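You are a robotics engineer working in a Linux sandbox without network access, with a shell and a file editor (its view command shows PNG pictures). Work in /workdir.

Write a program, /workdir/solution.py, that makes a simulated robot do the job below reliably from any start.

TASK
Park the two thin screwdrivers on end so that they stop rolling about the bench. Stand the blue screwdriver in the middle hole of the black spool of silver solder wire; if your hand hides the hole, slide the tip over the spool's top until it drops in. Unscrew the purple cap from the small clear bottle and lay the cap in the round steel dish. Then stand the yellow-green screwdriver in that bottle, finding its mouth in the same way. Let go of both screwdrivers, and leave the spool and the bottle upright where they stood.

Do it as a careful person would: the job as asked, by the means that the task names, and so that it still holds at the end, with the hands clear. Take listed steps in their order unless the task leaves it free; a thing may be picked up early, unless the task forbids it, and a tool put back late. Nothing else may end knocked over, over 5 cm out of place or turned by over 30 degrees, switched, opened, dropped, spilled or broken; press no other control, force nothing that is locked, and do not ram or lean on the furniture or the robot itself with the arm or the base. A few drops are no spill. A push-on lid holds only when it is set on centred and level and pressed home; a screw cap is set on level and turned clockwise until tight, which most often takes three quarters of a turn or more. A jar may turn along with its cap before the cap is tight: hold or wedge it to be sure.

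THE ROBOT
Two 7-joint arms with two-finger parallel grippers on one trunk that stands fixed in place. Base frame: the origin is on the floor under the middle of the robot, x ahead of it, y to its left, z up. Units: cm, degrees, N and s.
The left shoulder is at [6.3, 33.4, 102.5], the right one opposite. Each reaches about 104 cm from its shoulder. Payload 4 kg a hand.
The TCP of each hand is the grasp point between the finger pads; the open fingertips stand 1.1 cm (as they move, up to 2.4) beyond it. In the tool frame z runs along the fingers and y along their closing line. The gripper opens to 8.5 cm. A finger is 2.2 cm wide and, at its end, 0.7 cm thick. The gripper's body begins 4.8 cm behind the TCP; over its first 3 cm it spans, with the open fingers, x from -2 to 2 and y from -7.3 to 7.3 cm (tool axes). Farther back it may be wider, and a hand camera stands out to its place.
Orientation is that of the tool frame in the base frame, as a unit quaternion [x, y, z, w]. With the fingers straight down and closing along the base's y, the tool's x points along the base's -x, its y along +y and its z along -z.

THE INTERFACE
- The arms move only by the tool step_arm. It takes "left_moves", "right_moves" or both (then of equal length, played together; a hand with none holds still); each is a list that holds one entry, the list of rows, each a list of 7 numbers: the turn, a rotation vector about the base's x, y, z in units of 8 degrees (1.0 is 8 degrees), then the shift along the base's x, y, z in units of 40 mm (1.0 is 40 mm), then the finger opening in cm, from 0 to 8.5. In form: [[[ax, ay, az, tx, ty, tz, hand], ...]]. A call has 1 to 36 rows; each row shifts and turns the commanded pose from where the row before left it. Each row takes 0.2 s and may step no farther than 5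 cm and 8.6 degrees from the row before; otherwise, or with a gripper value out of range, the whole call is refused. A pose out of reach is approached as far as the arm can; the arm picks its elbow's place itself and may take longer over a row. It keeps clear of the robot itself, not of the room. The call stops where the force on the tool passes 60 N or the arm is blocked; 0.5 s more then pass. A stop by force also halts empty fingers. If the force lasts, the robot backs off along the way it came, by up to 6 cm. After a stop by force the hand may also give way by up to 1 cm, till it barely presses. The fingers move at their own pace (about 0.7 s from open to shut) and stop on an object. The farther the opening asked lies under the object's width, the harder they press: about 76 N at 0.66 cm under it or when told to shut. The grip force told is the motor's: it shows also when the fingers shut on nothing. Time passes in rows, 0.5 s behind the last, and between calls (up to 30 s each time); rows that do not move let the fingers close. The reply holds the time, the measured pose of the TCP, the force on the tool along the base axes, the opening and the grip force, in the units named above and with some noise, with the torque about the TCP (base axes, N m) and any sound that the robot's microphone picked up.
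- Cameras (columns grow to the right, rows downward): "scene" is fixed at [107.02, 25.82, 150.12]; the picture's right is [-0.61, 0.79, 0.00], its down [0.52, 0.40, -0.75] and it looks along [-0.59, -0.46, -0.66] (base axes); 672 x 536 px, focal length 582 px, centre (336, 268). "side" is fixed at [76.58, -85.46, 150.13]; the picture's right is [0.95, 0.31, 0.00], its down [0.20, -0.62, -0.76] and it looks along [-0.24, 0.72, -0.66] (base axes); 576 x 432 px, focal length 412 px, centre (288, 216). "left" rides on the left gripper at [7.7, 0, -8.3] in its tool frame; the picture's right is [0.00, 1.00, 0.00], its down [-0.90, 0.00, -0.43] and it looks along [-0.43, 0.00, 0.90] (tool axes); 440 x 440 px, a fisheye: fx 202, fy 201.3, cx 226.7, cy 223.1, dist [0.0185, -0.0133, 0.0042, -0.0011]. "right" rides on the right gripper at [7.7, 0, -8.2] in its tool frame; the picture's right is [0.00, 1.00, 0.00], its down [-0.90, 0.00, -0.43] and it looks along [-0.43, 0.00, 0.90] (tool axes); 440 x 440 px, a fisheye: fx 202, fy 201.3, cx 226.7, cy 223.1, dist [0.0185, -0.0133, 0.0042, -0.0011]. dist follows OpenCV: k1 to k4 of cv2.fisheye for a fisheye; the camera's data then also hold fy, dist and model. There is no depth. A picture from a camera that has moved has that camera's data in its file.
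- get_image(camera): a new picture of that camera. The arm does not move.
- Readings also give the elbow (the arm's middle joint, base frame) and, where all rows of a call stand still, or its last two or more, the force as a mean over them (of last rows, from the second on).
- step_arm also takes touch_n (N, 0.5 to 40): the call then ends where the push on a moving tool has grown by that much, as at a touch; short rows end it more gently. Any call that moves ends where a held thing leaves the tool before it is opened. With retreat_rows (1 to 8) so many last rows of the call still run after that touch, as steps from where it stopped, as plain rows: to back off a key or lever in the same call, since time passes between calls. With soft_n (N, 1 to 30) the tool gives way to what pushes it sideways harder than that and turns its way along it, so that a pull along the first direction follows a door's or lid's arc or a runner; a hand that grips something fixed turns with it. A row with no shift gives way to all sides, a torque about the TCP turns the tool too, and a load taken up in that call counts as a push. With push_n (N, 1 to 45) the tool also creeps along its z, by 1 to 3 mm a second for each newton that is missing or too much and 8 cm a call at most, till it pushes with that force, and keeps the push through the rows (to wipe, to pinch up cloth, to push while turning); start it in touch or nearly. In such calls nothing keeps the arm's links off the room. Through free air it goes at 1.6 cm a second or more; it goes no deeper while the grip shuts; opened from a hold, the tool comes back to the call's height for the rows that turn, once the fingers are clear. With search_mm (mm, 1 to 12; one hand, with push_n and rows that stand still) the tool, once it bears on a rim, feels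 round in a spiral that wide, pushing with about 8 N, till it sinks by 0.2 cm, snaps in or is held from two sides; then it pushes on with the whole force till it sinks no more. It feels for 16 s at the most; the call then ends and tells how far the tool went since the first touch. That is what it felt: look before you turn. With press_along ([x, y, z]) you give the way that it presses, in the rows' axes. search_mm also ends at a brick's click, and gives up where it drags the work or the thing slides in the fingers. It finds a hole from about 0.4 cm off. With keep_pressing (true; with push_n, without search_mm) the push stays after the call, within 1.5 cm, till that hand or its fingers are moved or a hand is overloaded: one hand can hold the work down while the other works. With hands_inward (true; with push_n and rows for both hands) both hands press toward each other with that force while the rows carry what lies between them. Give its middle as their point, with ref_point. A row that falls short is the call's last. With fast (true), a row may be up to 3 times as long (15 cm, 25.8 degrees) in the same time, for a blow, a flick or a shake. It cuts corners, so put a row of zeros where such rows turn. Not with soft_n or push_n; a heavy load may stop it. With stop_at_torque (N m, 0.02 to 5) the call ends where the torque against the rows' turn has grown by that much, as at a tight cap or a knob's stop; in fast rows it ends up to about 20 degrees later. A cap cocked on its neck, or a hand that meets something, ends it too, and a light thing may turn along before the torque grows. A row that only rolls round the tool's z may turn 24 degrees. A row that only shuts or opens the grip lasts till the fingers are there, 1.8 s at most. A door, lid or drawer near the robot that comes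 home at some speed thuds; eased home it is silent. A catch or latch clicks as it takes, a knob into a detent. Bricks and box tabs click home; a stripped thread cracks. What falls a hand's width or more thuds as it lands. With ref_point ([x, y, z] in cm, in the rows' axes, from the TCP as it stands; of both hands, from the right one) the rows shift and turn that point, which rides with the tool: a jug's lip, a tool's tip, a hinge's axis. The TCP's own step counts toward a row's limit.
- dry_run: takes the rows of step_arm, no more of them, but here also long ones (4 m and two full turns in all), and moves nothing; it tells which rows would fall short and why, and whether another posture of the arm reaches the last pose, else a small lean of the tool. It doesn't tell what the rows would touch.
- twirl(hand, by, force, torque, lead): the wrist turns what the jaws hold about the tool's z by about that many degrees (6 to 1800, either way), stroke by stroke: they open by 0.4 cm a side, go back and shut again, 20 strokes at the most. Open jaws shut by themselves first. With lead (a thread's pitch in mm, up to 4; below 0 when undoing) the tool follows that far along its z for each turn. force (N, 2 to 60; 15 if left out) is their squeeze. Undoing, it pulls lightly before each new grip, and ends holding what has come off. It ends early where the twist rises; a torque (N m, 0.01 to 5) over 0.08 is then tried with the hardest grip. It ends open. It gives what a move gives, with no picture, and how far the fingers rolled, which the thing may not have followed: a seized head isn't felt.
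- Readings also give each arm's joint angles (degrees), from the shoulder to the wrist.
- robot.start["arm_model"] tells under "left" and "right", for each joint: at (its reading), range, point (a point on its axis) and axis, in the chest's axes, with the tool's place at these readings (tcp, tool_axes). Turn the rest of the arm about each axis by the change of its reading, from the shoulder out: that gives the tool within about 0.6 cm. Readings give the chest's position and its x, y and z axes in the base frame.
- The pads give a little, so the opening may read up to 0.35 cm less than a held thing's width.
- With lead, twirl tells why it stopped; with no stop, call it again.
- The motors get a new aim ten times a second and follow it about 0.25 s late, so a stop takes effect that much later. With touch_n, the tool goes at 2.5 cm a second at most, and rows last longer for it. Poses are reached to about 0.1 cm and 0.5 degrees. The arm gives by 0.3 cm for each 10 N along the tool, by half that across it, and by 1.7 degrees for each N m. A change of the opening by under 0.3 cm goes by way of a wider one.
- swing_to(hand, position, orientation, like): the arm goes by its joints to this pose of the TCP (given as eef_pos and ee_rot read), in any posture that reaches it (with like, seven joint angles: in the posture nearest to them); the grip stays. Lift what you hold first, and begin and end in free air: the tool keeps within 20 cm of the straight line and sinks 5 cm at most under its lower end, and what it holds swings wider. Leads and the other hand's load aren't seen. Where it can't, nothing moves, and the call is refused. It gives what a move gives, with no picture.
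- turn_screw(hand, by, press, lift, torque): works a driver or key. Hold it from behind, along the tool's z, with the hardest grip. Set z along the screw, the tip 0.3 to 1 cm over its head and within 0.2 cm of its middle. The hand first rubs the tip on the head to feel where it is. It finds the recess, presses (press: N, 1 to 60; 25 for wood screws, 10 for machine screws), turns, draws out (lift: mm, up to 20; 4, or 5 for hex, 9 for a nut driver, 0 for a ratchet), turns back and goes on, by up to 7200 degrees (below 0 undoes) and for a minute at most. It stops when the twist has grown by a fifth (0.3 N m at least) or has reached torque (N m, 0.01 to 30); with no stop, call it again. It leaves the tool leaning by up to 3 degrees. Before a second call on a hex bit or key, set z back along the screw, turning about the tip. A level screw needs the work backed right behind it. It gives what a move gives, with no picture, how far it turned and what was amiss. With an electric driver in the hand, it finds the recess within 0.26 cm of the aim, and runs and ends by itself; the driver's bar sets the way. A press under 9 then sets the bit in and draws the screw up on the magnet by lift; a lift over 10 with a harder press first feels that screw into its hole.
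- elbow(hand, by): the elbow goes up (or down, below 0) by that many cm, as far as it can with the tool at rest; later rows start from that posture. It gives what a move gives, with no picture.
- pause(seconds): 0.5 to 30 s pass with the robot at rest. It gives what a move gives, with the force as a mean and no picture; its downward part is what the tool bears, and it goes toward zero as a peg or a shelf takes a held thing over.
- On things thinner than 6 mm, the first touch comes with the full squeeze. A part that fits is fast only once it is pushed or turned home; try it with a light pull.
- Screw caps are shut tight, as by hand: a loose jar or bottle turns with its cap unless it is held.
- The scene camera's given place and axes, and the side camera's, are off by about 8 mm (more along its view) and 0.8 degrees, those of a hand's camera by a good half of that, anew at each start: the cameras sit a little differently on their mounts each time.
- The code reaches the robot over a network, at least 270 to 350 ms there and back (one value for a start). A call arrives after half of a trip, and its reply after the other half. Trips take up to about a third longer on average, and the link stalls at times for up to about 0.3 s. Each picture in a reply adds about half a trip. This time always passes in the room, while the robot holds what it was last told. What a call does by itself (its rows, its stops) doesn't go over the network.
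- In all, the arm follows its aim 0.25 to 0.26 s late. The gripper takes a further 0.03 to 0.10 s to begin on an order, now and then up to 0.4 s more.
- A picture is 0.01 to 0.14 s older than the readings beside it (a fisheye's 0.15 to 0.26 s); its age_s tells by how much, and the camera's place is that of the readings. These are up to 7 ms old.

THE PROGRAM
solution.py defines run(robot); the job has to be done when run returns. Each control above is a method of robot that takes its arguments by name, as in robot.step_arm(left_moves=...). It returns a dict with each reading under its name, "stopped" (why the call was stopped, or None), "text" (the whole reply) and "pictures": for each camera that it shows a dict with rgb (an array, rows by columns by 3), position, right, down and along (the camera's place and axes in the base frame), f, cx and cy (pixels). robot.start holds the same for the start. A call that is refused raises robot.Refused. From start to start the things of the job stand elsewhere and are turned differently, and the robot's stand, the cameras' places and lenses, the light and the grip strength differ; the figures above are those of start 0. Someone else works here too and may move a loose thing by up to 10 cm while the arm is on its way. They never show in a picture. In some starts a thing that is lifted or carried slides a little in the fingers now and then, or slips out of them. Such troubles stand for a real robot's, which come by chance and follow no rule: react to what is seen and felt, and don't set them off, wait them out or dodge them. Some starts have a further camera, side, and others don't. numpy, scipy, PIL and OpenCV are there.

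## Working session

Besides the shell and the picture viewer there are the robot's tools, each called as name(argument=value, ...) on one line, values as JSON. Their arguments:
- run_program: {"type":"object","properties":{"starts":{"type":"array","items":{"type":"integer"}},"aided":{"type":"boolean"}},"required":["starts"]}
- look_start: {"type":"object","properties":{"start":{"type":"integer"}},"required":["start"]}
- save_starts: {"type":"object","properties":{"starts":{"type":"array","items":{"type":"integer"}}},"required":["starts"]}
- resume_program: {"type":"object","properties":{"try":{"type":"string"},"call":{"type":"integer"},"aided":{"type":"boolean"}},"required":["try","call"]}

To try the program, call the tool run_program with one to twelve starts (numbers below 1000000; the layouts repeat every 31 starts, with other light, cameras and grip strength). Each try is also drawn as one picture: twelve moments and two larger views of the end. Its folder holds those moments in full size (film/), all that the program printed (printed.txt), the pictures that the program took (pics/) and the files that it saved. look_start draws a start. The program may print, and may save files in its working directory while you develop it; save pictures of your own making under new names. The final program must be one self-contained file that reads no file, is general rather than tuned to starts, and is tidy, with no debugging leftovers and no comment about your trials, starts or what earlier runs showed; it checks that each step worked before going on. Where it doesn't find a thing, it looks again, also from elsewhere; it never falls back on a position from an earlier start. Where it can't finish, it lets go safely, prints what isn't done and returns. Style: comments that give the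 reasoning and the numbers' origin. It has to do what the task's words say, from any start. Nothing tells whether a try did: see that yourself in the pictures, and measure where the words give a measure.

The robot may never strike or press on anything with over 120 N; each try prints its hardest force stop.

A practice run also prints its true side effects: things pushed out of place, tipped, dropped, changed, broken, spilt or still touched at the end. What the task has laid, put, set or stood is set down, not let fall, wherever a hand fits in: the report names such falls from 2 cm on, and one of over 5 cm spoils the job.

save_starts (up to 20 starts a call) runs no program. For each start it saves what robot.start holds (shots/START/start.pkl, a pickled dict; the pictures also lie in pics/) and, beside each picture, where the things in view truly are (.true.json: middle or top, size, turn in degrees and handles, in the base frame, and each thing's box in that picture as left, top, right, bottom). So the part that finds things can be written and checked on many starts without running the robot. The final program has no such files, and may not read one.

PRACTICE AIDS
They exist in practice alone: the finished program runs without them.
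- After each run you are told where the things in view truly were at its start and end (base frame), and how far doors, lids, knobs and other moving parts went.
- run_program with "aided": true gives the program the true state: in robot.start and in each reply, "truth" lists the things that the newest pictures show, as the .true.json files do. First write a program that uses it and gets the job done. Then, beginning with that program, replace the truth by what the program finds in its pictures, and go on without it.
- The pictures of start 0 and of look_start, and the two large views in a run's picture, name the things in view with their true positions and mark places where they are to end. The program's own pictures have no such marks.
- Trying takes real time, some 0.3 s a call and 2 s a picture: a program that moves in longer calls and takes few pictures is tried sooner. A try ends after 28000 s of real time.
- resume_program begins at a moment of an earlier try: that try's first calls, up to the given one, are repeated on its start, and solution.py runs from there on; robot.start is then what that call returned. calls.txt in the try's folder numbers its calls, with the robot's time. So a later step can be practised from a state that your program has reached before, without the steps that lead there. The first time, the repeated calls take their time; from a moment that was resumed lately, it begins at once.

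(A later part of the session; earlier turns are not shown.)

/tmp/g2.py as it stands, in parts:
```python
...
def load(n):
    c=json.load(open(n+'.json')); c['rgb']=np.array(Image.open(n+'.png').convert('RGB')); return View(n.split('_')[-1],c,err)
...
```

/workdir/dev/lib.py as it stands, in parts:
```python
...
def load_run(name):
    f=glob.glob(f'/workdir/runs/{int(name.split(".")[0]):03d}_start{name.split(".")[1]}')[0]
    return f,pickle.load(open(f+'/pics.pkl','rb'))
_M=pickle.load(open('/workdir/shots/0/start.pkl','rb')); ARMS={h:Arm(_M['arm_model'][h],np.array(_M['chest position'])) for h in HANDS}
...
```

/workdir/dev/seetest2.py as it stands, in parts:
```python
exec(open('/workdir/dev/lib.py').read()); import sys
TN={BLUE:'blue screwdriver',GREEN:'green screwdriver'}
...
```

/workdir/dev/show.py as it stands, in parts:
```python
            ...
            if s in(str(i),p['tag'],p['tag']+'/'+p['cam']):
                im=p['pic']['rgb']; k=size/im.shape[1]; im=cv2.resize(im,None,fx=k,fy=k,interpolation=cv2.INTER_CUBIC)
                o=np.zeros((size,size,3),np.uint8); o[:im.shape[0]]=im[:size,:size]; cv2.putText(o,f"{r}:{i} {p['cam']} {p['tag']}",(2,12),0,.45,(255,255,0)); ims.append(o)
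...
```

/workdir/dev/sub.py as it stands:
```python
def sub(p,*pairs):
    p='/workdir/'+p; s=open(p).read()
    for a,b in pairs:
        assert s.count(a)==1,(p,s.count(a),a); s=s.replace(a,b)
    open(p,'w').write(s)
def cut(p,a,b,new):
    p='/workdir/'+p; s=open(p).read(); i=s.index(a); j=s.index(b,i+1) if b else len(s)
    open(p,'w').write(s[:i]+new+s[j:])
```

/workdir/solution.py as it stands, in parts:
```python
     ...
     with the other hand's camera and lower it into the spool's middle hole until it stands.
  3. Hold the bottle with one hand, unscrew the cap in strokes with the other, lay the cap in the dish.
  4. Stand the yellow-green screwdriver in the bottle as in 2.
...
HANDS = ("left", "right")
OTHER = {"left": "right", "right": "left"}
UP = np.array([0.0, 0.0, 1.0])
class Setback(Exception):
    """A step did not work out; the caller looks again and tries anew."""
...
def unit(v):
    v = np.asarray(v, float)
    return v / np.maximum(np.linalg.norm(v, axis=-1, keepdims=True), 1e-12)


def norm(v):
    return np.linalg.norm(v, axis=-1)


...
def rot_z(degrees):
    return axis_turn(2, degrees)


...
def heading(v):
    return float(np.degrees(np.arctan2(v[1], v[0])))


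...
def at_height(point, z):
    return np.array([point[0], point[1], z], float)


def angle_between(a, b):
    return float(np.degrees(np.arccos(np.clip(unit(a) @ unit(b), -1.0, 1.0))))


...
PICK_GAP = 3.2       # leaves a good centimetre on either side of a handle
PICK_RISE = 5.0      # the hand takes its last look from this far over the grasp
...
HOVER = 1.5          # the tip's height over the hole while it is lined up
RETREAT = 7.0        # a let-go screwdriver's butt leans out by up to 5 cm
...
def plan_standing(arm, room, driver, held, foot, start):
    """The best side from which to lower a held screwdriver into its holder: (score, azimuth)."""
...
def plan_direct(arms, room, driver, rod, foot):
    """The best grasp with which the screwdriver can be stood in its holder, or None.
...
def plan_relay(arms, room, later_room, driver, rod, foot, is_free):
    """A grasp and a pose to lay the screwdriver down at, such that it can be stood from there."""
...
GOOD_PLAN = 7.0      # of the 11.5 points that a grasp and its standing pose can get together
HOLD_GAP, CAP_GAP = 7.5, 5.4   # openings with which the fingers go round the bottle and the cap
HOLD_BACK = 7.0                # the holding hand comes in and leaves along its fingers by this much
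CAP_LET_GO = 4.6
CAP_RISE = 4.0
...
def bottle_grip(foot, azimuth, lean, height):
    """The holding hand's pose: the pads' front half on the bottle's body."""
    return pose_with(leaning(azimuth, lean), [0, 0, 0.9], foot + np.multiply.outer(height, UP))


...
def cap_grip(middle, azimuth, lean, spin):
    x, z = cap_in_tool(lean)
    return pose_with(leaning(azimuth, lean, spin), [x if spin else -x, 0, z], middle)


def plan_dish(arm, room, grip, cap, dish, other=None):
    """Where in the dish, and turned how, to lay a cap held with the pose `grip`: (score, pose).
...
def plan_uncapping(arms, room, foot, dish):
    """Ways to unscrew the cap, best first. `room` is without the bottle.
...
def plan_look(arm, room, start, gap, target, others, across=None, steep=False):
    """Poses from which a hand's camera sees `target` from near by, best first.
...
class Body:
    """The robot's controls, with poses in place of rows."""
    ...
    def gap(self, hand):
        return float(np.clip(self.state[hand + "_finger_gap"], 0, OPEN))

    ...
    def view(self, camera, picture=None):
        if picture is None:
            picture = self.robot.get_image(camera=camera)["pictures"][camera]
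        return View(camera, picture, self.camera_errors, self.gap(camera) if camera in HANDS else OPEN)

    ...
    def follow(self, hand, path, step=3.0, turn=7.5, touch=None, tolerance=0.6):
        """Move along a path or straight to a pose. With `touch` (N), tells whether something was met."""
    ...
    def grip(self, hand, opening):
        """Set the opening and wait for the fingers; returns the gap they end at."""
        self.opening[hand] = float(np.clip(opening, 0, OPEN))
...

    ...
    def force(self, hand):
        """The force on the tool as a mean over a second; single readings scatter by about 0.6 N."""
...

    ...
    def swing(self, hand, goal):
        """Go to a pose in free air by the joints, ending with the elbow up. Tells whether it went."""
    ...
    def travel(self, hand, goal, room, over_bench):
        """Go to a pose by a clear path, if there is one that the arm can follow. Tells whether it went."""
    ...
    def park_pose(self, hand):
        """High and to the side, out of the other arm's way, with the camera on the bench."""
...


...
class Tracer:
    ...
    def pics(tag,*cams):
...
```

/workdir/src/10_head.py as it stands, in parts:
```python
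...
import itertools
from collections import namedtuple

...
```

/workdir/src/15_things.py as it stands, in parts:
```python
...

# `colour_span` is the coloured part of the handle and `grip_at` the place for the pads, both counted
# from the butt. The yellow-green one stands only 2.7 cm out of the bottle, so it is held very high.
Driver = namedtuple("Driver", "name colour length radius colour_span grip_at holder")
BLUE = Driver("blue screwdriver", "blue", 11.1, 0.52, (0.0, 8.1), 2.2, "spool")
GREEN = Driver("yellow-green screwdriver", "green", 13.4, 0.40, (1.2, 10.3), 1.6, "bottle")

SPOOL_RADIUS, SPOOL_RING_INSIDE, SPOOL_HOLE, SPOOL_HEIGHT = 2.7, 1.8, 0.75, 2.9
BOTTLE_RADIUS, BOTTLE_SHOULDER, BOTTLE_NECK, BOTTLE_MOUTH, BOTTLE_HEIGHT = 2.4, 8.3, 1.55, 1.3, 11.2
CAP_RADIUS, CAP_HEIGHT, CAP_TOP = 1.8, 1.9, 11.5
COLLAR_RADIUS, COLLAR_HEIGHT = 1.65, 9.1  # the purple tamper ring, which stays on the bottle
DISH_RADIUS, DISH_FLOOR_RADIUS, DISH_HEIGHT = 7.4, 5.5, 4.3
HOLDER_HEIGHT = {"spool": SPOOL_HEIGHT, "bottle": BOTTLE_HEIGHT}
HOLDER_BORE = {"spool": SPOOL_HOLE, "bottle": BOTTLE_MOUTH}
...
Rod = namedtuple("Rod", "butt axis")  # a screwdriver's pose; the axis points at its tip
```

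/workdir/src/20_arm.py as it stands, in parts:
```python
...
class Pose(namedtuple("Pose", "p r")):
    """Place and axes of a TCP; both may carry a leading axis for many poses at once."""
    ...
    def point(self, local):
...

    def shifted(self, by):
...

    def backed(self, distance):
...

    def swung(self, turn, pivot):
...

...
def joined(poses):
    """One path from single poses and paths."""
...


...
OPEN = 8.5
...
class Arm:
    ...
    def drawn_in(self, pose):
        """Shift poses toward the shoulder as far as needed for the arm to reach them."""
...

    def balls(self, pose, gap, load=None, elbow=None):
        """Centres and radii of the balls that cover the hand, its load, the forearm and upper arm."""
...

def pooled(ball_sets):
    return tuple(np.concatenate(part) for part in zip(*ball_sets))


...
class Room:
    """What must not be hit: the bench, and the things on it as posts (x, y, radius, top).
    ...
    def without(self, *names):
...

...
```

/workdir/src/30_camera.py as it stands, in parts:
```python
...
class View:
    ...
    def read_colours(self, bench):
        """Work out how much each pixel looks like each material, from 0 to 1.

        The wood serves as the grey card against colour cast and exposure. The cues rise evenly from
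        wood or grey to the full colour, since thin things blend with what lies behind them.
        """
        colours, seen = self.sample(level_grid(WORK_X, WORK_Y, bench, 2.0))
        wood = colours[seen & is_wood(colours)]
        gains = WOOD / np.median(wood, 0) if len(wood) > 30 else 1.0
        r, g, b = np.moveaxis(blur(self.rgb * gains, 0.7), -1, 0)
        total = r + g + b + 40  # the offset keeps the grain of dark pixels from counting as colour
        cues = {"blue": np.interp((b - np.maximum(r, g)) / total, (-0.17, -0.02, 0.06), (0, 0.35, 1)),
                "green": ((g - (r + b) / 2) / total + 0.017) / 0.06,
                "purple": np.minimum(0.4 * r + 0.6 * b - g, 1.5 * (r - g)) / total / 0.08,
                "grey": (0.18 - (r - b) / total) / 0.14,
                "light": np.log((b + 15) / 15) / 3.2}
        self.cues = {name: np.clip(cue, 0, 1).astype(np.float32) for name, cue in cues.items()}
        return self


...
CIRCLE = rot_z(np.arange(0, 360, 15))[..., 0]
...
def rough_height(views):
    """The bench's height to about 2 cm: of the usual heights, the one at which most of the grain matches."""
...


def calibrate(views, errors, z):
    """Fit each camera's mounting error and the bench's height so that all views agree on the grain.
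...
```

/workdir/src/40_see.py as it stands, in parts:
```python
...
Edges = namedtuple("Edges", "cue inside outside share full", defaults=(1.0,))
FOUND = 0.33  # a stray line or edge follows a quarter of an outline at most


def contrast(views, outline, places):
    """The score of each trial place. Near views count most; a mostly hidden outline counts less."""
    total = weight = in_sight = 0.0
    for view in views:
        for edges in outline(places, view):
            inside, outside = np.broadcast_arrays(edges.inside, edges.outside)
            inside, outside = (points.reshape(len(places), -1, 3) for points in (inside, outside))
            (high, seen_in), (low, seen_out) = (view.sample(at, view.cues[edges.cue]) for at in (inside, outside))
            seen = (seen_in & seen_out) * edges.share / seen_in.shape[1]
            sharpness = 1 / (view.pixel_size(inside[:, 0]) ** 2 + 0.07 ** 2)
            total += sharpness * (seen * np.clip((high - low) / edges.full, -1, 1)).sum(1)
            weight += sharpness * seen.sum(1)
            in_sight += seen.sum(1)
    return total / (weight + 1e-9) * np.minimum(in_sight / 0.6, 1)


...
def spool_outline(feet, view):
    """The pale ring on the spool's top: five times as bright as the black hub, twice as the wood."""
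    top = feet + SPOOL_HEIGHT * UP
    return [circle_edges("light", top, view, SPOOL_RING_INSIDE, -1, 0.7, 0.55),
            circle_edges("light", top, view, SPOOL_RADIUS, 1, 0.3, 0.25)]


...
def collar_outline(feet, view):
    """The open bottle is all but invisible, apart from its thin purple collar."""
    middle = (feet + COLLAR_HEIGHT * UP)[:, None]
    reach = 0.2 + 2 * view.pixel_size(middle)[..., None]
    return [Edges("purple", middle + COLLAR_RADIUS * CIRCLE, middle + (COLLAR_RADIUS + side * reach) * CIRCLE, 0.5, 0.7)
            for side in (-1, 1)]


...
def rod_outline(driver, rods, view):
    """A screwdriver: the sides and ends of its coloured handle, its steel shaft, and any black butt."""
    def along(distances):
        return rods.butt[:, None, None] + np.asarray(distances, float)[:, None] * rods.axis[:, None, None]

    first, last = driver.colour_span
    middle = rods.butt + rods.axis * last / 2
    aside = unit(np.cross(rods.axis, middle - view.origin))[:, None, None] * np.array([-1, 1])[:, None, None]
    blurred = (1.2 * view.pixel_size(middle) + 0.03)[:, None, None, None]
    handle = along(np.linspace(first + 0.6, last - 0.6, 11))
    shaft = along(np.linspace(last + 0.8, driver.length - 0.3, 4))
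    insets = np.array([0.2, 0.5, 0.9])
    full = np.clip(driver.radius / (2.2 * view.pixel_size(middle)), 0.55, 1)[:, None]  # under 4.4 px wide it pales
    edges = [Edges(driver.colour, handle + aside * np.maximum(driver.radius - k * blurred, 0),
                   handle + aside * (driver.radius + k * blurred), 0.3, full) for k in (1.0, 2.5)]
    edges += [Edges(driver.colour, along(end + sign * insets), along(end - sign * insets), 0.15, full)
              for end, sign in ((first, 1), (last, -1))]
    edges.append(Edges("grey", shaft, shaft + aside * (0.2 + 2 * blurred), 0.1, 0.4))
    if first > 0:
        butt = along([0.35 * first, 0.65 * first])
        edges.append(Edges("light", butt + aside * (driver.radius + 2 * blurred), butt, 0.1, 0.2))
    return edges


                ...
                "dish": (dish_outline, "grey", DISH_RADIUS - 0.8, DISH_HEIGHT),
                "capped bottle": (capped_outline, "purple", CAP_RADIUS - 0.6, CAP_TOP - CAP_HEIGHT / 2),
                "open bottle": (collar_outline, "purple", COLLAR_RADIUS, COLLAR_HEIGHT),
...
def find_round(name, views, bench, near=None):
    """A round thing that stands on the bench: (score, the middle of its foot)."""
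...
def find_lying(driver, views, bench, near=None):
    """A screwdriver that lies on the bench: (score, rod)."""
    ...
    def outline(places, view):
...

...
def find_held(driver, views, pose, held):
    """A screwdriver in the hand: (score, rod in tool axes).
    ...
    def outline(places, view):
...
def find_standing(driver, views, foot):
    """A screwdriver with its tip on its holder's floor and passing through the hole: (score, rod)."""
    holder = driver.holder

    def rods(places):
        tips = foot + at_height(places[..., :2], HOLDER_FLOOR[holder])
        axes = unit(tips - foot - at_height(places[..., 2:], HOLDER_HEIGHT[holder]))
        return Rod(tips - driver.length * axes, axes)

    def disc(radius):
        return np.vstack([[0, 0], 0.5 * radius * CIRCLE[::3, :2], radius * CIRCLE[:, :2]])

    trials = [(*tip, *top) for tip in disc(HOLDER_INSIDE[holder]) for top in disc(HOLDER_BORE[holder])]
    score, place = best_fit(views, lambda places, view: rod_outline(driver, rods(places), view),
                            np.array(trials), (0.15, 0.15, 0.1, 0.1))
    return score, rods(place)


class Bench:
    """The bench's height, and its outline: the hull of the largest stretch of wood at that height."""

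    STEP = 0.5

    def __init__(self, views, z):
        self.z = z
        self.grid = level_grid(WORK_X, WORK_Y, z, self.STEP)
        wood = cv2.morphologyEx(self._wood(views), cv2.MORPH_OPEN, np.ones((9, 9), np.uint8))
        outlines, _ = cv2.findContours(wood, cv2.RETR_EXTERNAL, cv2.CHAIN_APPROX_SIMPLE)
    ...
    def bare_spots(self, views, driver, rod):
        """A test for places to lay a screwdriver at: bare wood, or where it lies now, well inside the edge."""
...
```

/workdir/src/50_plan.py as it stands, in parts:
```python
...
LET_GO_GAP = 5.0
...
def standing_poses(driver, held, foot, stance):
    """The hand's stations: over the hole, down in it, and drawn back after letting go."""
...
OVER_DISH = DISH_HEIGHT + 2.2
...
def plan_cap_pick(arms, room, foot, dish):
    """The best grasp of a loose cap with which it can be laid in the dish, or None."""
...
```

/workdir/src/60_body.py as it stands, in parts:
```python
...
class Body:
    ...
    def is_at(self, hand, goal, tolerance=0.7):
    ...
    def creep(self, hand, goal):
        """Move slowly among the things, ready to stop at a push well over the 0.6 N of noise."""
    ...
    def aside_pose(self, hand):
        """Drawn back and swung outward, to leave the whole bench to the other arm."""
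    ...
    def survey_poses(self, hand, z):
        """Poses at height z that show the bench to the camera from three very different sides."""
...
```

View /workdir/pics/a.png

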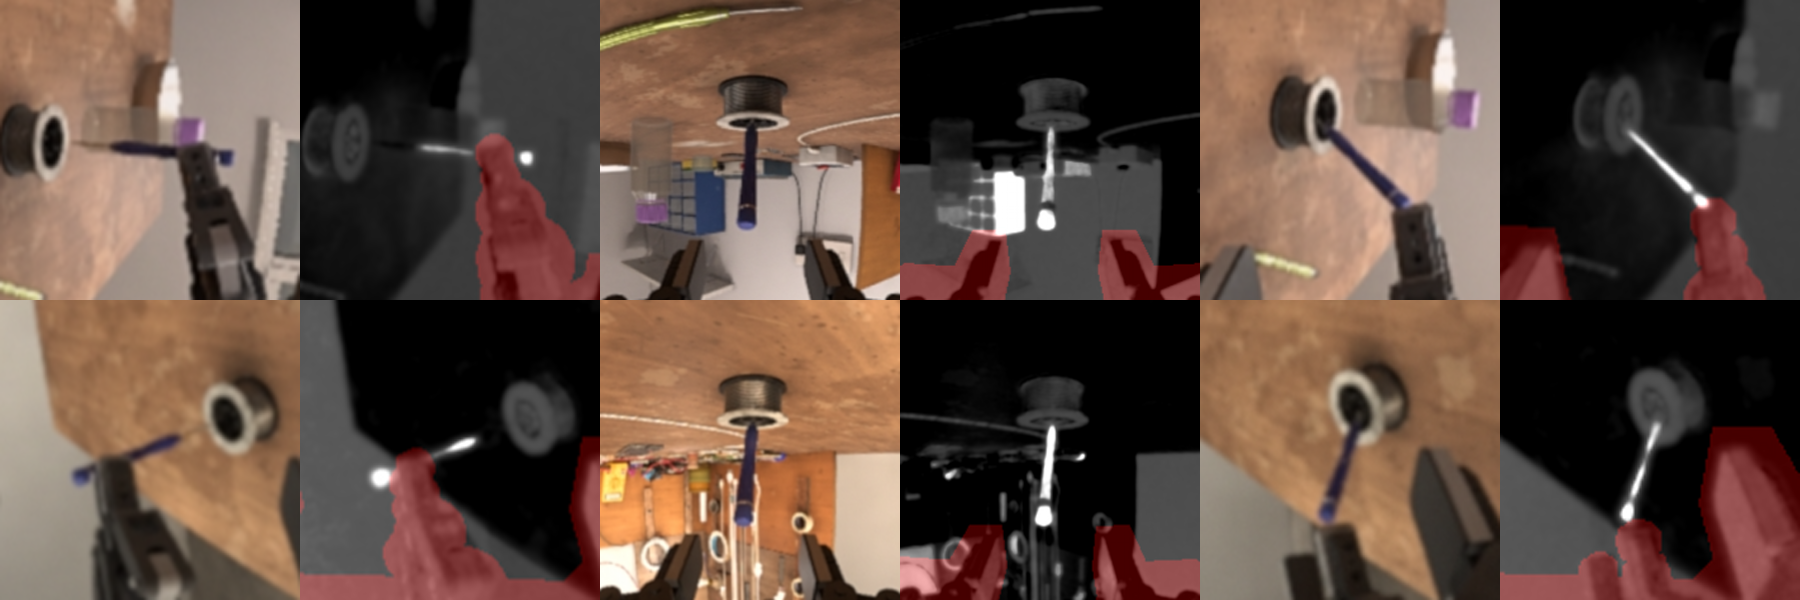

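```bash
cd /workdir && python3 - <<'E'
exec(open('dev/sub.py').read())
sub('src/30_camera.py',('np.log((b + 15) / 15) / 3.2','np.log((g + 15) / 15) / 3.2'))
sub('src/15_things.py',('colour_span grip_at holder','colour_span dark_end grip_at holder'),('(0.0, 8.1), 2.2','(0.0, 8.1), 8.1, 2.2'),('(1.2, 10.3), 1.6','(1.2, 10.3), 1.2, 1.6'),
('''# `colour_span` is the coloured part of the handle and `grip_at` the place for the pads, both counted
# from the butt. The yellow-green one stands only 2.7 cm out of the bottle, so it is held very high.''','''# `colour_span` is the coloured part of the handle, `dark_end` the end of its dark part and `grip_at`
# the place for the pads, all counted from the butt. The yellow-green one stands only 2.7 cm out of
# the bottle, so it is held very high.'''))
sub('src/40_see.py',('''    edges.append(Edges("grey", shaft, shaft + aside * (0.2 + 2 * blurred), 0.1, 0.4))
    if first > 0:
        butt = along([0.35 * first, 0.65 * first])
        edges.append(Edges("light", butt + aside * (driver.radius + 2 * blurred), butt, 0.1, 0.2))
    return edges
''','''    dark = along(np.linspace(0.25, 0.75, 5) * driver.dark_end)
    return edges + [Edges("grey", shaft, shaft + aside * (0.2 + 2 * blurred), 0.1, 0.4),
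                    Edges("light", dark + aside * (driver.radius + 2 * blurred), dark, 0.12, 0.2)]
'''),('k * blurred), 0.3, full)','k * blurred), 0.26, full)'),('sign * insets), 0.15, full)','sign * insets), 0.13, full)'),('and any black butt','and its dark part'),
('SPOOL_RADIUS, 1, 0.3, 0.25','SPOOL_RADIUS, 1, 0.3, 0.18'),('-1, 0.7, 0.55','-1, 0.7, 0.5'),('twice as the wood','nearly twice as the wood'),
('''        axes = unit(tips - foot - at_height(places[..., 2:], HOLDER_HEIGHT[holder]))
        return Rod(tips - driver.length * axes, axes)
''','''        axes = unit(tips - foot - at_height(places[..., 2:4], HOLDER_HEIGHT[holder]))
        lift = np.clip(places[..., 4:], 0, 0.8)  # a leaning tip may ride up the wall
        return Rod(tips - (driver.length + lift) * axes, axes)
'''),('[(*tip, *top) for','[(*tip, *top, 0.2) for'),('(0.15, 0.15, 0.1, 0.1))','(0.15, 0.15, 0.1, 0.1, 0.2))'),
('''    """The bench's height, and its outline''','''    """The bench's height and its outline'''))
E
cat > src/70_job.py <<'E'


# ----------------------------------------------------------------------- keeping track of the bench

TALL = CAP_TOP + 2.0  # a hand that stays this high over the bench passes over everything on it


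class Scene:
    """Where the things are and what state they are in, and the moves that it takes to see that."""

    def __init__(self, body):
        self.body = body
        self.bench = None
        self.things = {}
        self.standing = set()  # the screwdrivers last seen standing in their holders
        self.capped = True
        self.busy = set()      # hands that must stay where they are
        self.whim = 0.0

    def room(self, *without):
        return Room(self.bench.z, self.things, self.whim).without(*without)

    def get_ready(self):
        """Bring the arms into a known posture, calibrate the cameras and chart the bench."""
        body = self.body
        # The hand that is farther out goes first, which makes room for the other; each gets two tries.
        for hand in sorted(HANDS, key=lambda hand: -body.arms[hand].side * body.pose(hand).p[1]) * 2:
            if not body.is_at(hand, body.park_pose(hand), 1.5):
                body.swing(hand, body.park_pose(hand))
        views = [body.view(camera) for camera in (*HANDS, *body.fixed_cameras)]
        z = rough_height(views)
        above_all = Room(z + CAP_TOP, {})
        for hand in HANDS:
            for pose in body.survey_poses(hand, z + 22):
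                if body.travel(hand, pose, above_all):
                    views.append(body.view(hand))
            body.travel(hand, body.park_pose(hand), above_all)
        z, disagreement = calibrate(views, body.camera_errors, z)
        if disagreement > 0.15:
            raise Setback("the cameras do not agree on the bench")
        self.bench = Bench([view.read_colours(z) for view in views], z)

    def look(self, *hands):
        return [self.body.view(camera).read_colours(self.bench.z) for camera in (*hands, *self.body.fixed_cameras)]

    def find(self, name, views, near=None):
        """Look for a thing in each state that it can be in: (score, place, whether standing or capped)."""
        if name == "bottle":
            finds = [(*find_round(kind, views, self.bench, near), kind == "capped bottle")
                     for kind in ("capped bottle", "open bottle")]
            return max(finds, key=lambda find: find[0])
        if not isinstance(name, Driver):
            return (*find_round(name, views, self.bench, near), False)
        if name.holder in self.things and not (name.holder == "bottle" and self.capped):
            # In one view a standing screwdriver passes for a lying one, so standing is tested first.
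            score, rod = find_standing(name, views, self.things[name.holder])
            if score > FOUND:
                return score, rod, True
        return (*find_lying(name, views, self.bench, near), False)

    def record(self, name, place, state):
        self.things[name] = place
        if name == "bottle":
            self.capped = state
        elif state:
            self.standing.add(name)
        else:
            self.standing.discard(name)

    def recognise(self, name, views, sure=FOUND):
        """Find a thing near its last place or else anywhere, and record it. Tells whether it was found."""
        for near in ([middle_of(name, self.things[name])] if name in self.things else []) + [None]:
            score, place, state = self.find(name, views, near)
            if score > sure:
                self.record(name, place, state)
                return True
        return False

    def locate(self, name, views):
        """Find a thing in these views, or failing that from close by, or from all round the bench."""
        if self.recognise(name, views, CLEARLY):
            return
        last = self.things.get(name)
        guess = self.find(name, views)[1]
        for place in (last, guess):
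            if place is not None and self.recognise(name, self.close_look(middle_of(name, place))):
                return
        for hand in HANDS:
            for pose in self.body.survey_poses(hand, self.bench.z + 22) + [self.body.aside_pose(hand)]:
                if self.go(hand, pose) and self.recognise(name, self.look(hand), CLEARLY):
                    return
        self.standing.discard(name)
        raise Setback(f"the {label(name)} is nowhere to be seen")

    def close_look(self, target):
        for hand in sorted(HANDS, key=lambda hand: norm(self.body.arms[hand].shoulder - target)):
            if self.watch(hand, [target]):
                break
        return self.look(*HANDS)

    def watch(self, hand, targets, coming=(), across=None):
        """Bring a free hand's camera to bear on points, clear of the poses that the other hand has `coming`."""
        body, other = self.body, OTHER[hand]
        body.opening[hand] = OPEN
        others = [body.balls(other, pose) for pose in (None, *coming)]
        poses = plan_look(body.arms[hand], self.room(), body.pose(hand), targets, others, across)
        return any(body.travel(hand, pose, self.room()) for pose in poses[:24:3])

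    def refresh(self, views, target):
        """Measure the `target` anew and check that nothing was moved, which would spoil the present plan."""
        for name, old in list(self.things.items()):
            score, place, state = self.find(name, views, middle_of(name, old))
            if name == target and score < FOUND:
                raise Setback(f"the {label(name)} is not where it was")
            if score > (FOUND if name == target else CLEARLY):
                shift = norm(middle_of(name, place) - middle_of(name, old))
                if shift > 1.5 or (name == target and isinstance(name, Driver) and angle_between(place.axis, old.axis) > 12):
                    self.record(name, place, state)
                    raise Setback(f"the {label(name)} has moved")
                if name == target:
                    self.things[name] = place

    def go(self, hand, goal, then=()):
        """Travel to a pose; if need be, after the other arm has made way or by way of the park pose."""
        body, other = self.body, OTHER[hand]
        detours = [(other, body.park_pose(other)), (other, body.aside_pose(other)), (hand, body.park_pose(hand))]
        if body.is_at(other, body.aside_pose(other)) or other in self.busy:
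            detours = detours[2:]
        if body.load[hand] is not None:
            detours.pop()  # the park pose lies beyond the bench's edge
        if body.travel(hand, goal, self.room(), self.bench, then):
            return True
        return any(not body.is_at(mover, pose) and body.travel(mover, pose, self.room())
                   and body.travel(hand, goal, self.room(), self.bench, then) for mover, pose in detours)

    def approach(self, hand, goal, then, target):
        """Go to a pose close to a thing, with a look before dipping among the things and one on arrival."""
        arm = self.body.arms[hand]
        above = arm.drawn_in(goal.shifted(max(self.bench.z + TALL + 3.0 - goal.p[2], 0) * UP))
        if above.p[2] > goal.p[2] + 2 and self.go(hand, above, [goal, *then]):
            self.refresh(self.look(*HANDS), None)
        if not self.go(hand, goal, then):
            return False
        self.refresh(self.look(*HANDS), target)
        return True

    def park(self):
        """Lift both hands clear, the higher one first."""
        body = self.body
        for last_try, hand in itertools.product((False, True), sorted(HANDS, key=lambda hand: -body.pose(hand).p[2])):
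            home = body.park_pose(hand)
            if body.is_at(hand, home) or body.travel(hand, home, self.room(), self.bench) or not last_try:
                continue
            body.shift(hand, max(self.bench.z + TALL + 8 - body.pose(hand).p[2], 1) * UP, touch=6.0)
            if not body.swing(hand, home):
                raise Setback(f"the {hand} hand finds no way back")
        for hand in HANDS:
            if body.opening[hand] < OPEN:
                body.grip(hand, OPEN)

    def survey(self, names):
        """With the hands clear, find these things afresh."""
        self.park()
        views = self.look(*HANDS)
        for name in names:
            if name == "cap" and self.capped:
                self.things.pop("cap", None)
            else:
                self.locate(name, views)


def label(name):
    return name.name if isinstance(name, Driver) else name


def middle_of(name, place):
    """The point to look at for a thing."""
    if isinstance(name, Driver):
        return place.butt + np.mean(name.colour_span) * place.axis
    return place + {"spool": SPOOL_HEIGHT, "bottle": COLLAR_HEIGHT, "dish": DISH_HEIGHT, "cap": CAP_HEIGHT}[name] * UP


# ----------------------------------------------------------------------------------------- the job

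THREAD_LEAD = 0.45  # how far the cap rises in one turn


class Job:
    """The steps of the job. Each leaves both hands empty, whether it works or raises a Setback."""

    def __init__(self, robot):
        self.body = Body(robot)
        self.scene = Scene(self.body)

    # ---- screwdrivers

    def stand(self, driver):
        """Stand a lying screwdriver in its holder, or first lay it where a hand can do that."""
        scene, arms = self.scene, self.body.arms
        room, rod, foot = scene.room(driver), scene.things[driver], scene.things[driver.holder]
        grasp, spot = plan_direct(arms, room, driver, rod, foot), None
        if grasp is None or grasp.score < GOOD_PLAN:
            is_free = scene.bench.bare_spots(scene.look(*HANDS), driver, rod)
            grasp, spot = plan_relay(arms, room, driver, rod, foot, is_free) or (grasp, None)
        if grasp is None:
            raise Setback(f"no hand can get at the {driver.name}")
        picked_at = self.pick(driver, grasp)
        try:
            self.body.shift(grasp.hand, 3.0 * UP, 0.7)
            if spot is None:
                self.insert(driver, grasp.hand, grasp.rod)
        finally:
            if self.body.load[grasp.hand] is not None:
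                laid_at = self.lay_down(grasp.hand, [picked_at] if spot is None else [spot, picked_at], PICK_GAP)
                scene.things[driver] = rod_in_room(laid_at, grasp.rod)

    def pick(self, driver, grasp):
        """Pinch a lying screwdriver; returns the pose that it was taken at."""
        body, scene, hand = self.body, self.scene, grasp.hand
        planned = scene.things[driver]
        body.opening[hand] = PICK_GAP
        if not scene.approach(hand, body.arms[hand].drawn_in(grasp.pose.shifted(PICK_RISE * UP)), [grasp.pose], driver):
            raise Setback(f"there is no way to the {driver.name}")
        seen = scene.things[driver]
        pose = grasp.pose.swung(rot_z(heading(seen.axis) - heading(planned.axis)), planned.butt)
        pose = pose.shifted(seen.butt - planned.butt)
        body.follow(hand, pose.shifted(2.5 * UP), 1.0)
        body.creep(hand, pose.shifted(0.6 * UP))
        # The handle is too thin to trust the heights: feel for the bench, then ease off it.
        body.follow(hand, pose.shifted(-0.6 * UP), 0.07, touch=2.5)
        height = body.pose(hand).p[2] - pose.p[2] + 0.17
        if height < 0.45:
            pose = pose.shifted(height * UP)
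            body.follow(hand, pose, 0.1)
            body.grip(hand, 2 * driver.radius + 0.6)
            if abs(body.grip(hand, 0) - 2 * driver.radius) < 0.35:
                body.load[hand] = rod_balls(driver, grasp.rod)
                del scene.things[driver]
                return pose
            body.grip(hand, PICK_GAP)
        body.shift(hand, PICK_RISE * UP)
        raise Setback(f"the fingers missed the {driver.name}")

    def lay_down(self, hand, spots, opening):
        """Set the load down at the first of these poses that can be reached, or else right below the hand."""
        body = self.body
        for spot in spots:
            if self.scene.go(hand, body.arms[hand].drawn_in(spot.shifted(3.0 * UP)), [spot]):
                break
        else:
            spot = Pose(at_height(body.pose(hand).p, self.scene.bench.z + 1.5), body.pose(hand).r)
        if not body.follow(hand, spot.shifted(0.6 * UP), 0.3, touch=2.5):
            body.follow(hand, spot.shifted(-0.6 * UP), 0.08, touch=2.5)
        body.shift(hand, 0.12 * UP)
        laid_at = body.pose(hand)
        body.grip(hand, body.gap(hand) + 0.5)
        body.grip(hand, opening)
        body.shift(hand, PICK_RISE * UP)
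        return laid_at

    def insert(self, driver, hand, held):
        """Carry a held screwdriver to its holder, lower it until it stands, and let go."""
        body, scene = self.body, self.scene
        stance = None
        for _ in range(8):
            if stance is None:
                stance = self.take_stance(driver, hand, held)
            # The worker's own fingers hide the tip, so the other hand's camera does the measuring.
            views = scene.look(OTHER[hand], hand)
            before, assumed = scene.things[driver.holder], held
            if not scene.recognise(driver.holder, views):
                raise Setback(f"the {driver.holder} is not where it was")
            foot = scene.things[driver.holder]
            score, held = find_held(driver, [view for view in views if view.name != hand], body.pose(hand), held)
            if score < 0.7 * FOUND:  # the fingers tell that it is there; this only asks if it shows
                raise Setback(f"the {driver.name} can't be made out in the hand")
            body.load[hand] = rod_balls(driver, held)
            if norm(foot - before) > 1.5 or angle_between(held.axis, assumed.axis) > 3.5:
                stance = None
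                continue
            hover, down, _ = standing_poses(driver, held, foot, stance)
            body.follow(hand, body.arms[hand].drawn_in(hover), 0.5, 2.0)
            if self.lower(driver, hand, hover, down):
                self.let_go(driver, hand, held)
                return
            body.follow(hand, joined([body.pose(hand).shifted((hover.p[2] - body.pose(hand).p[2]) * UP), hover]), 0.7)
        raise Setback(f"the {driver.name} does not go into the {driver.holder}")

    def take_stance(self, driver, hand, held):
        """Hold the screwdriver over its hole, with the other hand's camera watching from the side."""
        body, scene = self.body, self.scene
        foot = scene.things[driver.holder]
        for stance in plan_standing(body.arms[hand], scene.room(), driver, held, foot, body.pose(hand))[:12]:
            hover, down, away = standing_poses(driver, held, foot, stance)
            if scene.go(hand, hover, [down, away]):
                hole = middle_of(driver.holder, foot)
                scene.watch(OTHER[hand], [hole, hole + (HOVER + 5.5) * UP], [down, away], hover.r[:, 1])
                return stance
        raise Setback(f"the {driver.name} can't be turned upright as it is held")

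    def lower(self, driver, hand, hover, down):
        """Lower the tip into the hole until it meets the floor. Tells whether it got there."""
        body = self.body

        def short():
            return body.pose(hand).p[2] - down.p[2]

        way = unit(down.p - hover.p)
        touched = body.follow(hand, down.shifted(-1.0 * way), 0.25, touch=2.0)
        if touched and abs(short() - (hover.p[2] - HOVER - down.p[2])) < 0.9:
            # The tip stands on the holder's top: slide it about until it drops in.
            offset = self.slide_in(hand, HOLDER_BORE[driver.holder])
            if offset is None:
                return False
            down = down.shifted(offset)
            touched = body.follow(hand, down.shifted(-1.0 * way), 0.25, touch=2.0)
        if not touched:
            touched = body.follow(hand, down.shifted(0.9 * way), 0.07, touch=2.0)
        return touched and short() < 1.2

    def slide_in(self, hand, bore):
        """Slide the tip over a holder's top in widening rings; returns where it sinks in, from where it began."""
        body = self.body
        start = body.pose(hand).shifted(0.15 * UP)  # eased off, so that the light holder isn't dragged along
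        for offset in np.vstack([0.7 * bore * CIRCLE[::4], 1.6 * bore * CIRCLE[::2]]):
            body.follow(hand, start.shifted(offset), 0.3)
            if not body.follow(hand, start.shifted(offset - 0.7 * UP), 0.1, touch=1.5):
                return offset
            body.follow(hand, start.shifted(offset), 0.3)
        return None

    def let_go(self, driver, hand, held):
        """Release a screwdriver that stands in its holder, and draw back."""
        body, scene = self.body, self.scene
        body.shift(hand, 0.1 * UP)
        body.grip(hand, 2 * driver.radius + 0.45)
        rod = rod_in_room(body.pose(hand), held)
        scene.record(driver, rod, True)
        if driver.holder == "spool":
            # In the short hole it leans by 20 degrees. Left to fall, it can lever its tip up the wall,
            # so ease it over between the loose fingers, to the side away from the bottle.
            side = unit(body.pose(hand).r[:, 1] * [1, 1, 0])
            side *= np.copysign(1, side @ (scene.things["spool"] - scene.things["bottle"]))
            body.shift(hand, 0.8 * side, 0.15)
            for opening in (2.0, 2.5, 3.0):
                body.grip(hand, opening)
            body.shift(hand, 1.4 * side, 0.15)
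            for opening in (3.6, 4.2):
                body.grip(hand, opening)
        else:
            body.shift(hand, 0.6 * UP, 0.3)  # the fingers end just over the bottle's mouth
            body.grip(hand, 2.5)
        body.grip(hand, LET_GO_GAP)
        body.shift(hand, -RETREAT * body.pose(hand).r[:, 2], 0.7)
        scene.recognise(driver, scene.look(*HANDS))

    # ---- the cap

    def uncap(self):
        """Hold the bottle, unscrew its cap and lay that in the dish."""
        body, scene = self.body, self.scene
        plan = self.reach_for_bottle()
        holder, turner = plan.holder, plan.turner
        hold = bottle_grip(scene.things["bottle"], *plan.hold)
        body.follow(holder, hold.backed(HOLD_BACK - 1), 1.0)
        body.creep(holder, hold)
        scene.busy.add(holder)
        try:
            body.grip(holder, 2 * BOTTLE_RADIUS + 0.6)
            if abs(body.grip(holder, 2 * BOTTLE_RADIUS - 1.3) - 2 * BOTTLE_RADIUS) > 0.5:
                raise Setback("the fingers missed the bottle")
            cap = self.unscrew(plan)
        finally:
            scene.busy.clear()
            body.grip(holder, 2 * BOTTLE_RADIUS + 0.6)
            body.grip(holder, HOLD_GAP)
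            body.follow(holder, hold.backed(HOLD_BACK), 1.0)
        self.lay_in_dish(turner, cap)

    def reach_for_bottle(self):
        """Bring one hand up to the bottle, by a plan that the other hand can follow as well."""
        body, scene = self.body, self.scene
        foot = scene.things["bottle"]
        tried = set()
        for plan in plan_uncapping(body.arms, scene.room("bottle"), foot, scene.things["dish"]):
            if len(tried) < 8 and (plan.holder, plan.hold) not in tried:
                tried.add((plan.holder, plan.hold))
                hold = bottle_grip(foot, *plan.hold)
                body.opening[plan.holder] = HOLD_GAP
                if scene.approach(plan.holder, hold.backed(HOLD_BACK), [hold], "bottle"):
                    return plan
        raise Setback("the two hands can't get at the bottle together")

    def unscrew(self, plan):
        """Turn the cap anticlockwise, stroke by stroke, until it lifts off; returns its middle in tool axes."""
        body, scene, hand = self.body, self.scene, plan.turner
        turns = np.arange(0.0, plan.stroke + 1, 5)

        def grips(middle):
            return cap_grip(middle, plan.first + turns, plan.lean, plan.spin)

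        def cap_middle():
            return scene.things["bottle"] + (CAP_TOP - CAP_HEIGHT / 2) * UP

        body.opening[hand] = CAP_GAP
        stroke = grips(cap_middle())
        above = body.arms[hand].drawn_in(stroke.pick(0).shifted(CAP_RISE * UP))
        if not scene.approach(hand, above, [stroke.pick(k) for k in range(0, len(turns), 2)], "bottle"):
            raise Setback("there is no way to the cap")
        middle = cap_middle()
        body.follow(hand, grips(middle).pick(0).shifted(2.4 * UP), 1.0)
        body.creep(hand, grips(middle).pick(0))
        try:
            for _ in range(int(900 / plan.stroke)):  # such caps take less than two turns
                body.grip(hand, 2 * CAP_RADIUS - 1.1)
                if abs(body.gap(hand) - 2 * CAP_RADIUS) > 0.5:
                    raise Setback("the fingers missed the cap")
                start = body.pose(hand)
                body.follow(hand, joined([start.swung(rot_z(turn), middle).shifted(THREAD_LEAD * turn / 360 * UP)
                                          for turn in turns]), 1.0, 6.0)
                if self.lifts_off(hand):
                    cap = (middle - start.p) @ start.r
                    body.grip(hand, 0)
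                    body.load[hand] = np.array([[*cap, CAP_RADIUS + 0.1]])
                    scene.capped = False
                    return cap
                middle = middle + THREAD_LEAD * plan.stroke / 360 * UP
                body.grip(hand, CAP_LET_GO)
                body.follow(hand, grips(middle).pick(slice(None, None, -1)))
            raise Setback("the cap does not come off")
        finally:
            if body.load[hand] is None:
                body.grip(hand, CAP_GAP)
            body.shift(hand, 3.0 * UP, 0.5)

    def lifts_off(self, hand):
        """Pull lightly on the cap. While the thread holds, the first 0.3 cm already takes about 7 N."""
        body = self.body
        start = body.pose(hand)
        for rise in (0.3, 0.6, 0.9, 1.2):
            body.follow(hand, start.shifted(rise * UP), 0.15)
            if body.force(hand)[2] < -3.0:
                body.follow(hand, start, 0.3)
                return False
        return True

    def fetch_cap(self):
        """Pick up a cap that lies outside the dish, and lay it in."""
        body, scene = self.body, self.scene
        planned = scene.things["cap"]
        grasp = plan_cap_pick(body.arms, scene.room("cap"), planned, scene.things["dish"])
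        if grasp is None:
            raise Setback("no hand can get at the cap")
        hand = grasp.hand
        body.opening[hand] = CAP_GAP
        if not scene.approach(hand, body.arms[hand].drawn_in(grasp.pose.shifted(PICK_RISE * UP)), [grasp.pose], "cap"):
            raise Setback("there is no way to the cap")
        pose = grasp.pose.shifted(scene.things["cap"] - planned)
        body.follow(hand, body.arms[hand].drawn_in(pose.shifted(3.8 * UP)), 1.0)
        body.creep(hand, pose)
        if body.grip(hand, 0) < CAP_HEIGHT - 0.5:
            body.grip(hand, CAP_GAP)
            body.shift(hand, PICK_RISE * UP)
            raise Setback("the fingers missed the cap")
        cap = (scene.things.pop("cap") + CAP_HEIGHT / 2 * UP - pose.p) @ pose.r
        body.load[hand] = np.array([[*cap, CAP_RADIUS + 0.1]])
        body.shift(hand, 3.0 * UP, 0.7)
        self.lay_in_dish(hand, cap)

    def lay_in_dish(self, hand, cap):
        """Set a held cap down on the dish's floor; `cap` is its middle in tool axes."""
        body, scene = self.body, self.scene
        other = OTHER[hand]
        body.travel(other, body.park_pose(other), scene.room())
        for _ in range(4):
            dish = scene.things["dish"]
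            spots = [spot for _, spot in plan_dish(body.arms[hand], scene.room(), body.pose(hand), cap, dish)[:40:4]]
            spot = next((spot for spot in spots if scene.go(hand, spot.shifted(OVER_DISH * UP), [spot])), None)
            if not scene.recognise("dish", scene.look(*HANDS)):
                scene.watch(other, [middle_of("dish", dish)])
            elif spot is not None and norm(scene.things["dish"] - dish) < 1.0:
                spot = spot.shifted(scene.things["dish"] - dish)
                if not body.follow(hand, spot.shifted(1.2 * UP), 0.4, touch=2.5):
                    body.follow(hand, spot.shifted(-0.8 * UP), 0.08, touch=2.5)
                body.shift(hand, 0.1 * UP)
                scene.things["cap"] = at_height(body.pose(hand).point(cap), scene.bench.z)
                body.grip(hand, CAP_LET_GO)
                body.shift(hand, OVER_DISH * UP)
                return
        raise Setback("there is no way into the dish")

    # ---- the whole

    def cap_in_dish(self):
        things = self.scene.things
        return "cap" in things and "dish" in things and norm(things["cap"] - things["dish"]) < DISH_FLOOR_RADIUS

    def open_steps(self):
        """What is still to do as things were last seen, in the task's order: (in words, how)."""
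        scene = self.scene
        steps = [(BLUE in scene.standing, "stand the blue screwdriver in the spool", lambda: self.stand(BLUE)),
                 (not scene.capped, "unscrew the cap", self.uncap),
                 (self.cap_in_dish(), "lay the cap in the dish", self.fetch_cap),
                 (GREEN in scene.standing, "stand the yellow-green screwdriver in the bottle", lambda: self.stand(GREEN))]
        return [(words, action) for done, words, action in steps if not done]

    def empty_hands(self):
        for hand in HANDS:
            if self.body.load[hand] is not None:
                self.lay_down(hand, [], self.body.gap(hand) + 1.5)

    def work(self):
        """Survey the bench and do the first open step, until none is left. The survey is each step's check."""
        scene = self.scene
        tries = Counter()
        while max(tries.values(), default=0) < 8:
            left = len(self.open_steps())
            scene.whim = 1.5 * min(max(tries[left] - 1, 0), 3)
            tries[left] += 1
            try:
                if scene.bench is None:
                    scene.get_ready()
                self.empty_hands()
                scene.survey(("spool", "bottle", "dish", "cap", BLUE, GREEN))
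                if not self.open_steps():
                    return
                words, action = self.open_steps()[0]
                print(f"Next: {words}.")
                action()
            except Setback as setback:
                print(f"Setback: {setback}.")


def run(robot):
    job = Job(robot)
    job.work()
    if job.scene.bench is not None:
        try:
            job.empty_hands()
            job.scene.park()
        except Setback as setback:
            print(f"The hands may not be clear: {setback}.")
    undone = [words for words, _ in job.open_steps()]
    print("Not done: " + "; ".join(undone) + "." if undone else "Done: both screwdrivers stand and the cap lies in the dish.")
E
python3 - <<'E'
exec(open('/workdir/dev/sub.py').read())
sub('src/40_see.py',('FOUND = 0.33  # a stray line or edge follows a quarter of an outline at most\n','''# A stray line or edge follows about a quarter of an outline. Where there is no other reason to
# expect the thing, twice that is asked for.
FOUND, CLEARLY = 0.3, 0.48
'''))
sub('src/20_arm.py',('def pooled(','''def rod_in_room(pose, held):
    return Rod(pose.point(held.butt), pose.r @ held.axis)


def rod_balls(driver, held):
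    return np.array([[*(held.butt + along * held.axis), 0.5] for along in np.linspace(0.5, driver.length - 0.5, 9)])


def pooled('''))
E
cat > dev/trace.py <<'E'


# ---- development only
import pickle as _pk, time as _tm, builtins as _bi, traceback as _tb
np.set_printoptions(precision=2,suppress=True,linewidth=170)
class Tracer:
    def __init__(s,robot):
        s.r=robot; s.start=robot.start; s.Refused=robot.Refused; s.n=0; s.truth={}; s.pics=[]; s.last=robot.start; s.f=open('trace.txt','w'); s.tag='start'; s.h_='left'; s.note(robot.start)
        for c,p in robot.start.get('pictures',{}).items(): s.keep(c,p)
    def note(s,r):
        for t in r.get('truth',[]) or []:
            if t['name'] not in('blue screwdriver','green screwdriver','lid','solder spool','small clear bottle','steel parts dish'): continue
            o=s.truth.get(t['name'])
            if o and 'centre' in t and 'centre' in o and norm(np.array(o['centre'])-t['centre'])>0.25 and (t['foot_top_z'][0]<78.7): s.log('    TRUTH',t['name'],o['centre'],'->',t['centre'],t.get('yaw'),t.get('tilt'))
            s.truth[t['name']]=t
    def keep(s,c,p):
        p=dict(p); p['rgb']=cv2.imencode('.png',p['rgb'])[1]
        s.pics.append(dict(n=s.n,cam=c,pic=p,tag=s.tag,truth=dict(s.truth),state={k:v for k,v in s.last.items() if k not in('pictures','truth')}))
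    def log(s,*a): _bi.print(f'[{s.n}]',*a,file=s.f,flush=True)
    def save(s): _pk.dump(s.pics,open('pics.pkl','wb'))
    def __getattr__(s,name):
        def call(**k):
            try: r=getattr(s.r,name)(**k)
            except s.r.Refused as e:
                s.n+=1; s.log(name,'REFUSED',e); raise
            s.n+=1; s.note(r)
            if name=='get_image': s.keep(k['camera'],r['pictures'][k['camera']])
            elif name=='dry_run':
                if 'every row' not in r['text']: s.log('  dry',r['text'][:250])
            else:
                s.last=r; h=k.get('hand') or ('left' if 'left_moves' in k else 'right' if 'right_moves' in k else s.h_); s.h_=h
                ex=[l for l in r['text'].split('\n') if not l.startswith(('left_','right_','time','chest')) and 'joints allow' not in l]
                F=max(norm(np.array(r[x+'_ft_force'])) for x in HANDS)
                s.log(' ',name[:5],h[0],len(k[h+'_moves'][0]) if h+'_moves' in k else '',k.get('touch_n',''),'t',r['time'],r[h+'_eef_pos'],'F',r.get(h+'_mean force',r[h+'_ft_force']),'g',r[h+'_finger_gap'],'q',[round(x) for x in r[h+'_joint angles']],f'BIGF {F:.0f}' if F>9 else '',' | '.join(ex).replace('; the commanded pose now lies on the row\'s line, as far along as the tool got','')[:230])
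            return r
        return call
def _fmt(x):
    if isinstance(x,Driver): return x.colour
    if isinstance(x,Pose): return f'P{x.p}z{x.r[...,2]}'
    if isinstance(x,(tuple,list)): return '('+' '.join(_fmt(y) for y in x[:8])+')'
    if isinstance(x,View): return x.name[:2]
    if isinstance(x,(float,np.floating)): return f'{x:.2f}'
    return str(x) if isinstance(x,(str,int,bool,np.bool_,np.ndarray,type(None))) else '.'
def _wrap(owner,name,tag=False,args=True):
    f=owner[name] if isinstance(owner,dict) else getattr(owner,name)
    def g(*a,**k):
        if tag: old=TR.tag; TR.tag=name; TR.log('>>',name,_fmt(a[1:]) if args else '')
        t=_tm.process_time()
        try: r=f(*a,**k)
        finally:
            if tag: TR.tag=old
        if name=='look': TR.log('  pics',len(TR.pics)-len(r),_fmt(r),TR.tag)
        elif name=='find': TR.log('   find',_fmt(a[1]),'near' if len(a)>3 and a[3] is not None else 'all',_fmt(r))
        elif not tag: TR.log('  ',name,_fmt(r[:1] if isinstance(r,list) else r),'%.1fs'%(_tm.process_time()-t))
        return r
    owner.__setitem__(name,g) if isinstance(owner,dict) else setattr(owner,name,g)
for _n in ('pick','lay_down','insert','take_stance','lower','slide_in','let_go','uncap','unscrew','fetch_cap','lay_in_dish'): _wrap(Job,_n,True,False)
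for _n in ('get_ready','survey','close_look'): _wrap(Scene,_n,True,False)
for _n in ('look','find','watch','go'): _wrap(Scene,_n)
for _n in ('calibrate','rough_height','find_held','plan_uncapping','plan_relay','plan_direct','plan_cap_pick'): _wrap(globals(),_n)
def print(*a): TR.log('PRINT',*a); _bi.print(*a) if not str(a[0]).startswith('Next') else None
_run=run; _init=Body.__init__
def _binit(s,r): _init(s,r); globals()['BODY']=s
Body.__init__=_binit
def run(robot):
    global TR; TR=Tracer(robot)
    try: _run(TR)
    except Exception: TR.log('CRASH',_tb.format_exc()); raise
    finally: TR.save(); _pk.dump(BODY.camera_errors,open('err.pkl','wb')); _bi.print('calls',TR.n,'pics',len(TR.pics),'cpu %.0f'%_tm.process_time())
E
python3 - <<'E'
exec(open('/workdir/dev/sub.py').read())
sub('dev/lib.py',("    return f,pickle.load(open(f+'/pics.pkl','rb'))","""    P=pickle.load(open(f+'/pics.pkl','rb'))
    for p in P:
        if p['pic']['rgb'].ndim<3: p['pic']['rgb']=cv2.imdecode(p['pic']['rgb'],1)
    return f,P"""))
sub('dev/show.py',("im=p['pic']['rgb']; k=","im=p['pic']['rgb']; im=im if im.ndim==3 else cv2.imdecode(im,1); k="))
E
cat src/*.py dev/trace.py > solution.py && python3 -c "exec(open('solution.py').read())" && python3 -m pyflakes solution.py 2>&1 | head; python3 dev/seetest2.py 6.1 6.7 | sed -E 's/\| (prehold|precap|capoff|overdish|laid|open)[^|]*//g'; df -h /workdir | tail -1; du -sh runs
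```

```text
python3.13: No module named pyflakes
6.1 park 0.53 e0.26 | park 0.81 e0.30 | prepick 0.77 e-0.17,0.02 a0.1 | held1 0.34 e[-0.03  0.03  0.1 ] a0.3/91 | held2 0.71 e[-0.02  0.02  0.24] a0.6/91 | hover/spoo 0.52 e0.17 | hover/spoo 0.63 e0.03 | stood 0.31 e2.89 a7/121 | stood 0.74 e0.32 a28/121 | stood/spoo 0.42 e0.03 | ly 0.19 | prepick 0.79 e-0.03,0.04 a0.9 | held1 0.50 e[-0.    0.09 -0.31] a2.3/90 | held2 0.81 e[-0.03  0.11 -0.27] a0.1/90 | hover/open 0.43 e0.10 | hover/open 0.47 e0.11
6.7 park 0.62 e0.18 | park 0.75 e0.33 | prepick 0.75 e-0.03,-0.04 a0.5 | held1 0.55 e[0.01 0.01 0.36] a1.2/91 | held2 0.52 e[-0.35 -0.42  2.85] a15.7/91 | hover/spoo 0.53 e0.06 | hover/spoo 0.61 e0.07 | stood 0.43 e3.02 a9/122 | stood 0.54 e0.89 a19/122 | stood/spoo 0.47 e0.05 | ly 0.36 | prepick 0.70 e-0.29,-0.27 a0.9
/dev/vda        252G  1.9G   80G   3% /
369M	runs
```

```bash
cd /workdir && sed -i 's/\*\* 2 + 0.07 \*\* 2)/** 2 + 0.1 ** 2)/' src/40_see.py && sed -i 's/from collections import namedtuple/from collections import Counter, namedtuple/' src/10_head.py && cat > dev/build.sh <<'E'
cd /workdir && cat src/*.py dev/trace.py $@ > solution.py && python3 - <<'P'
import ast,builtins,symtable
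src=open('solution.py').read(); g={}; exec(compile(src,'s','exec'),g)
def walk(t):
    for s in t.get_symbols():
        if s.is_global() and s.is_referenced() and s.get_name() not in g and not hasattr(builtins,s.get_name()) and s.get_name() not in('TR','BODY'): print('UNDEFINED',s.get_name(),'in',t.get_name())
    for c in t.get_children(): walk(c)
walk(symtable.symtable(src,'s','exec'))
P
E
sh dev/build.sh
```

```text
(no output)
```

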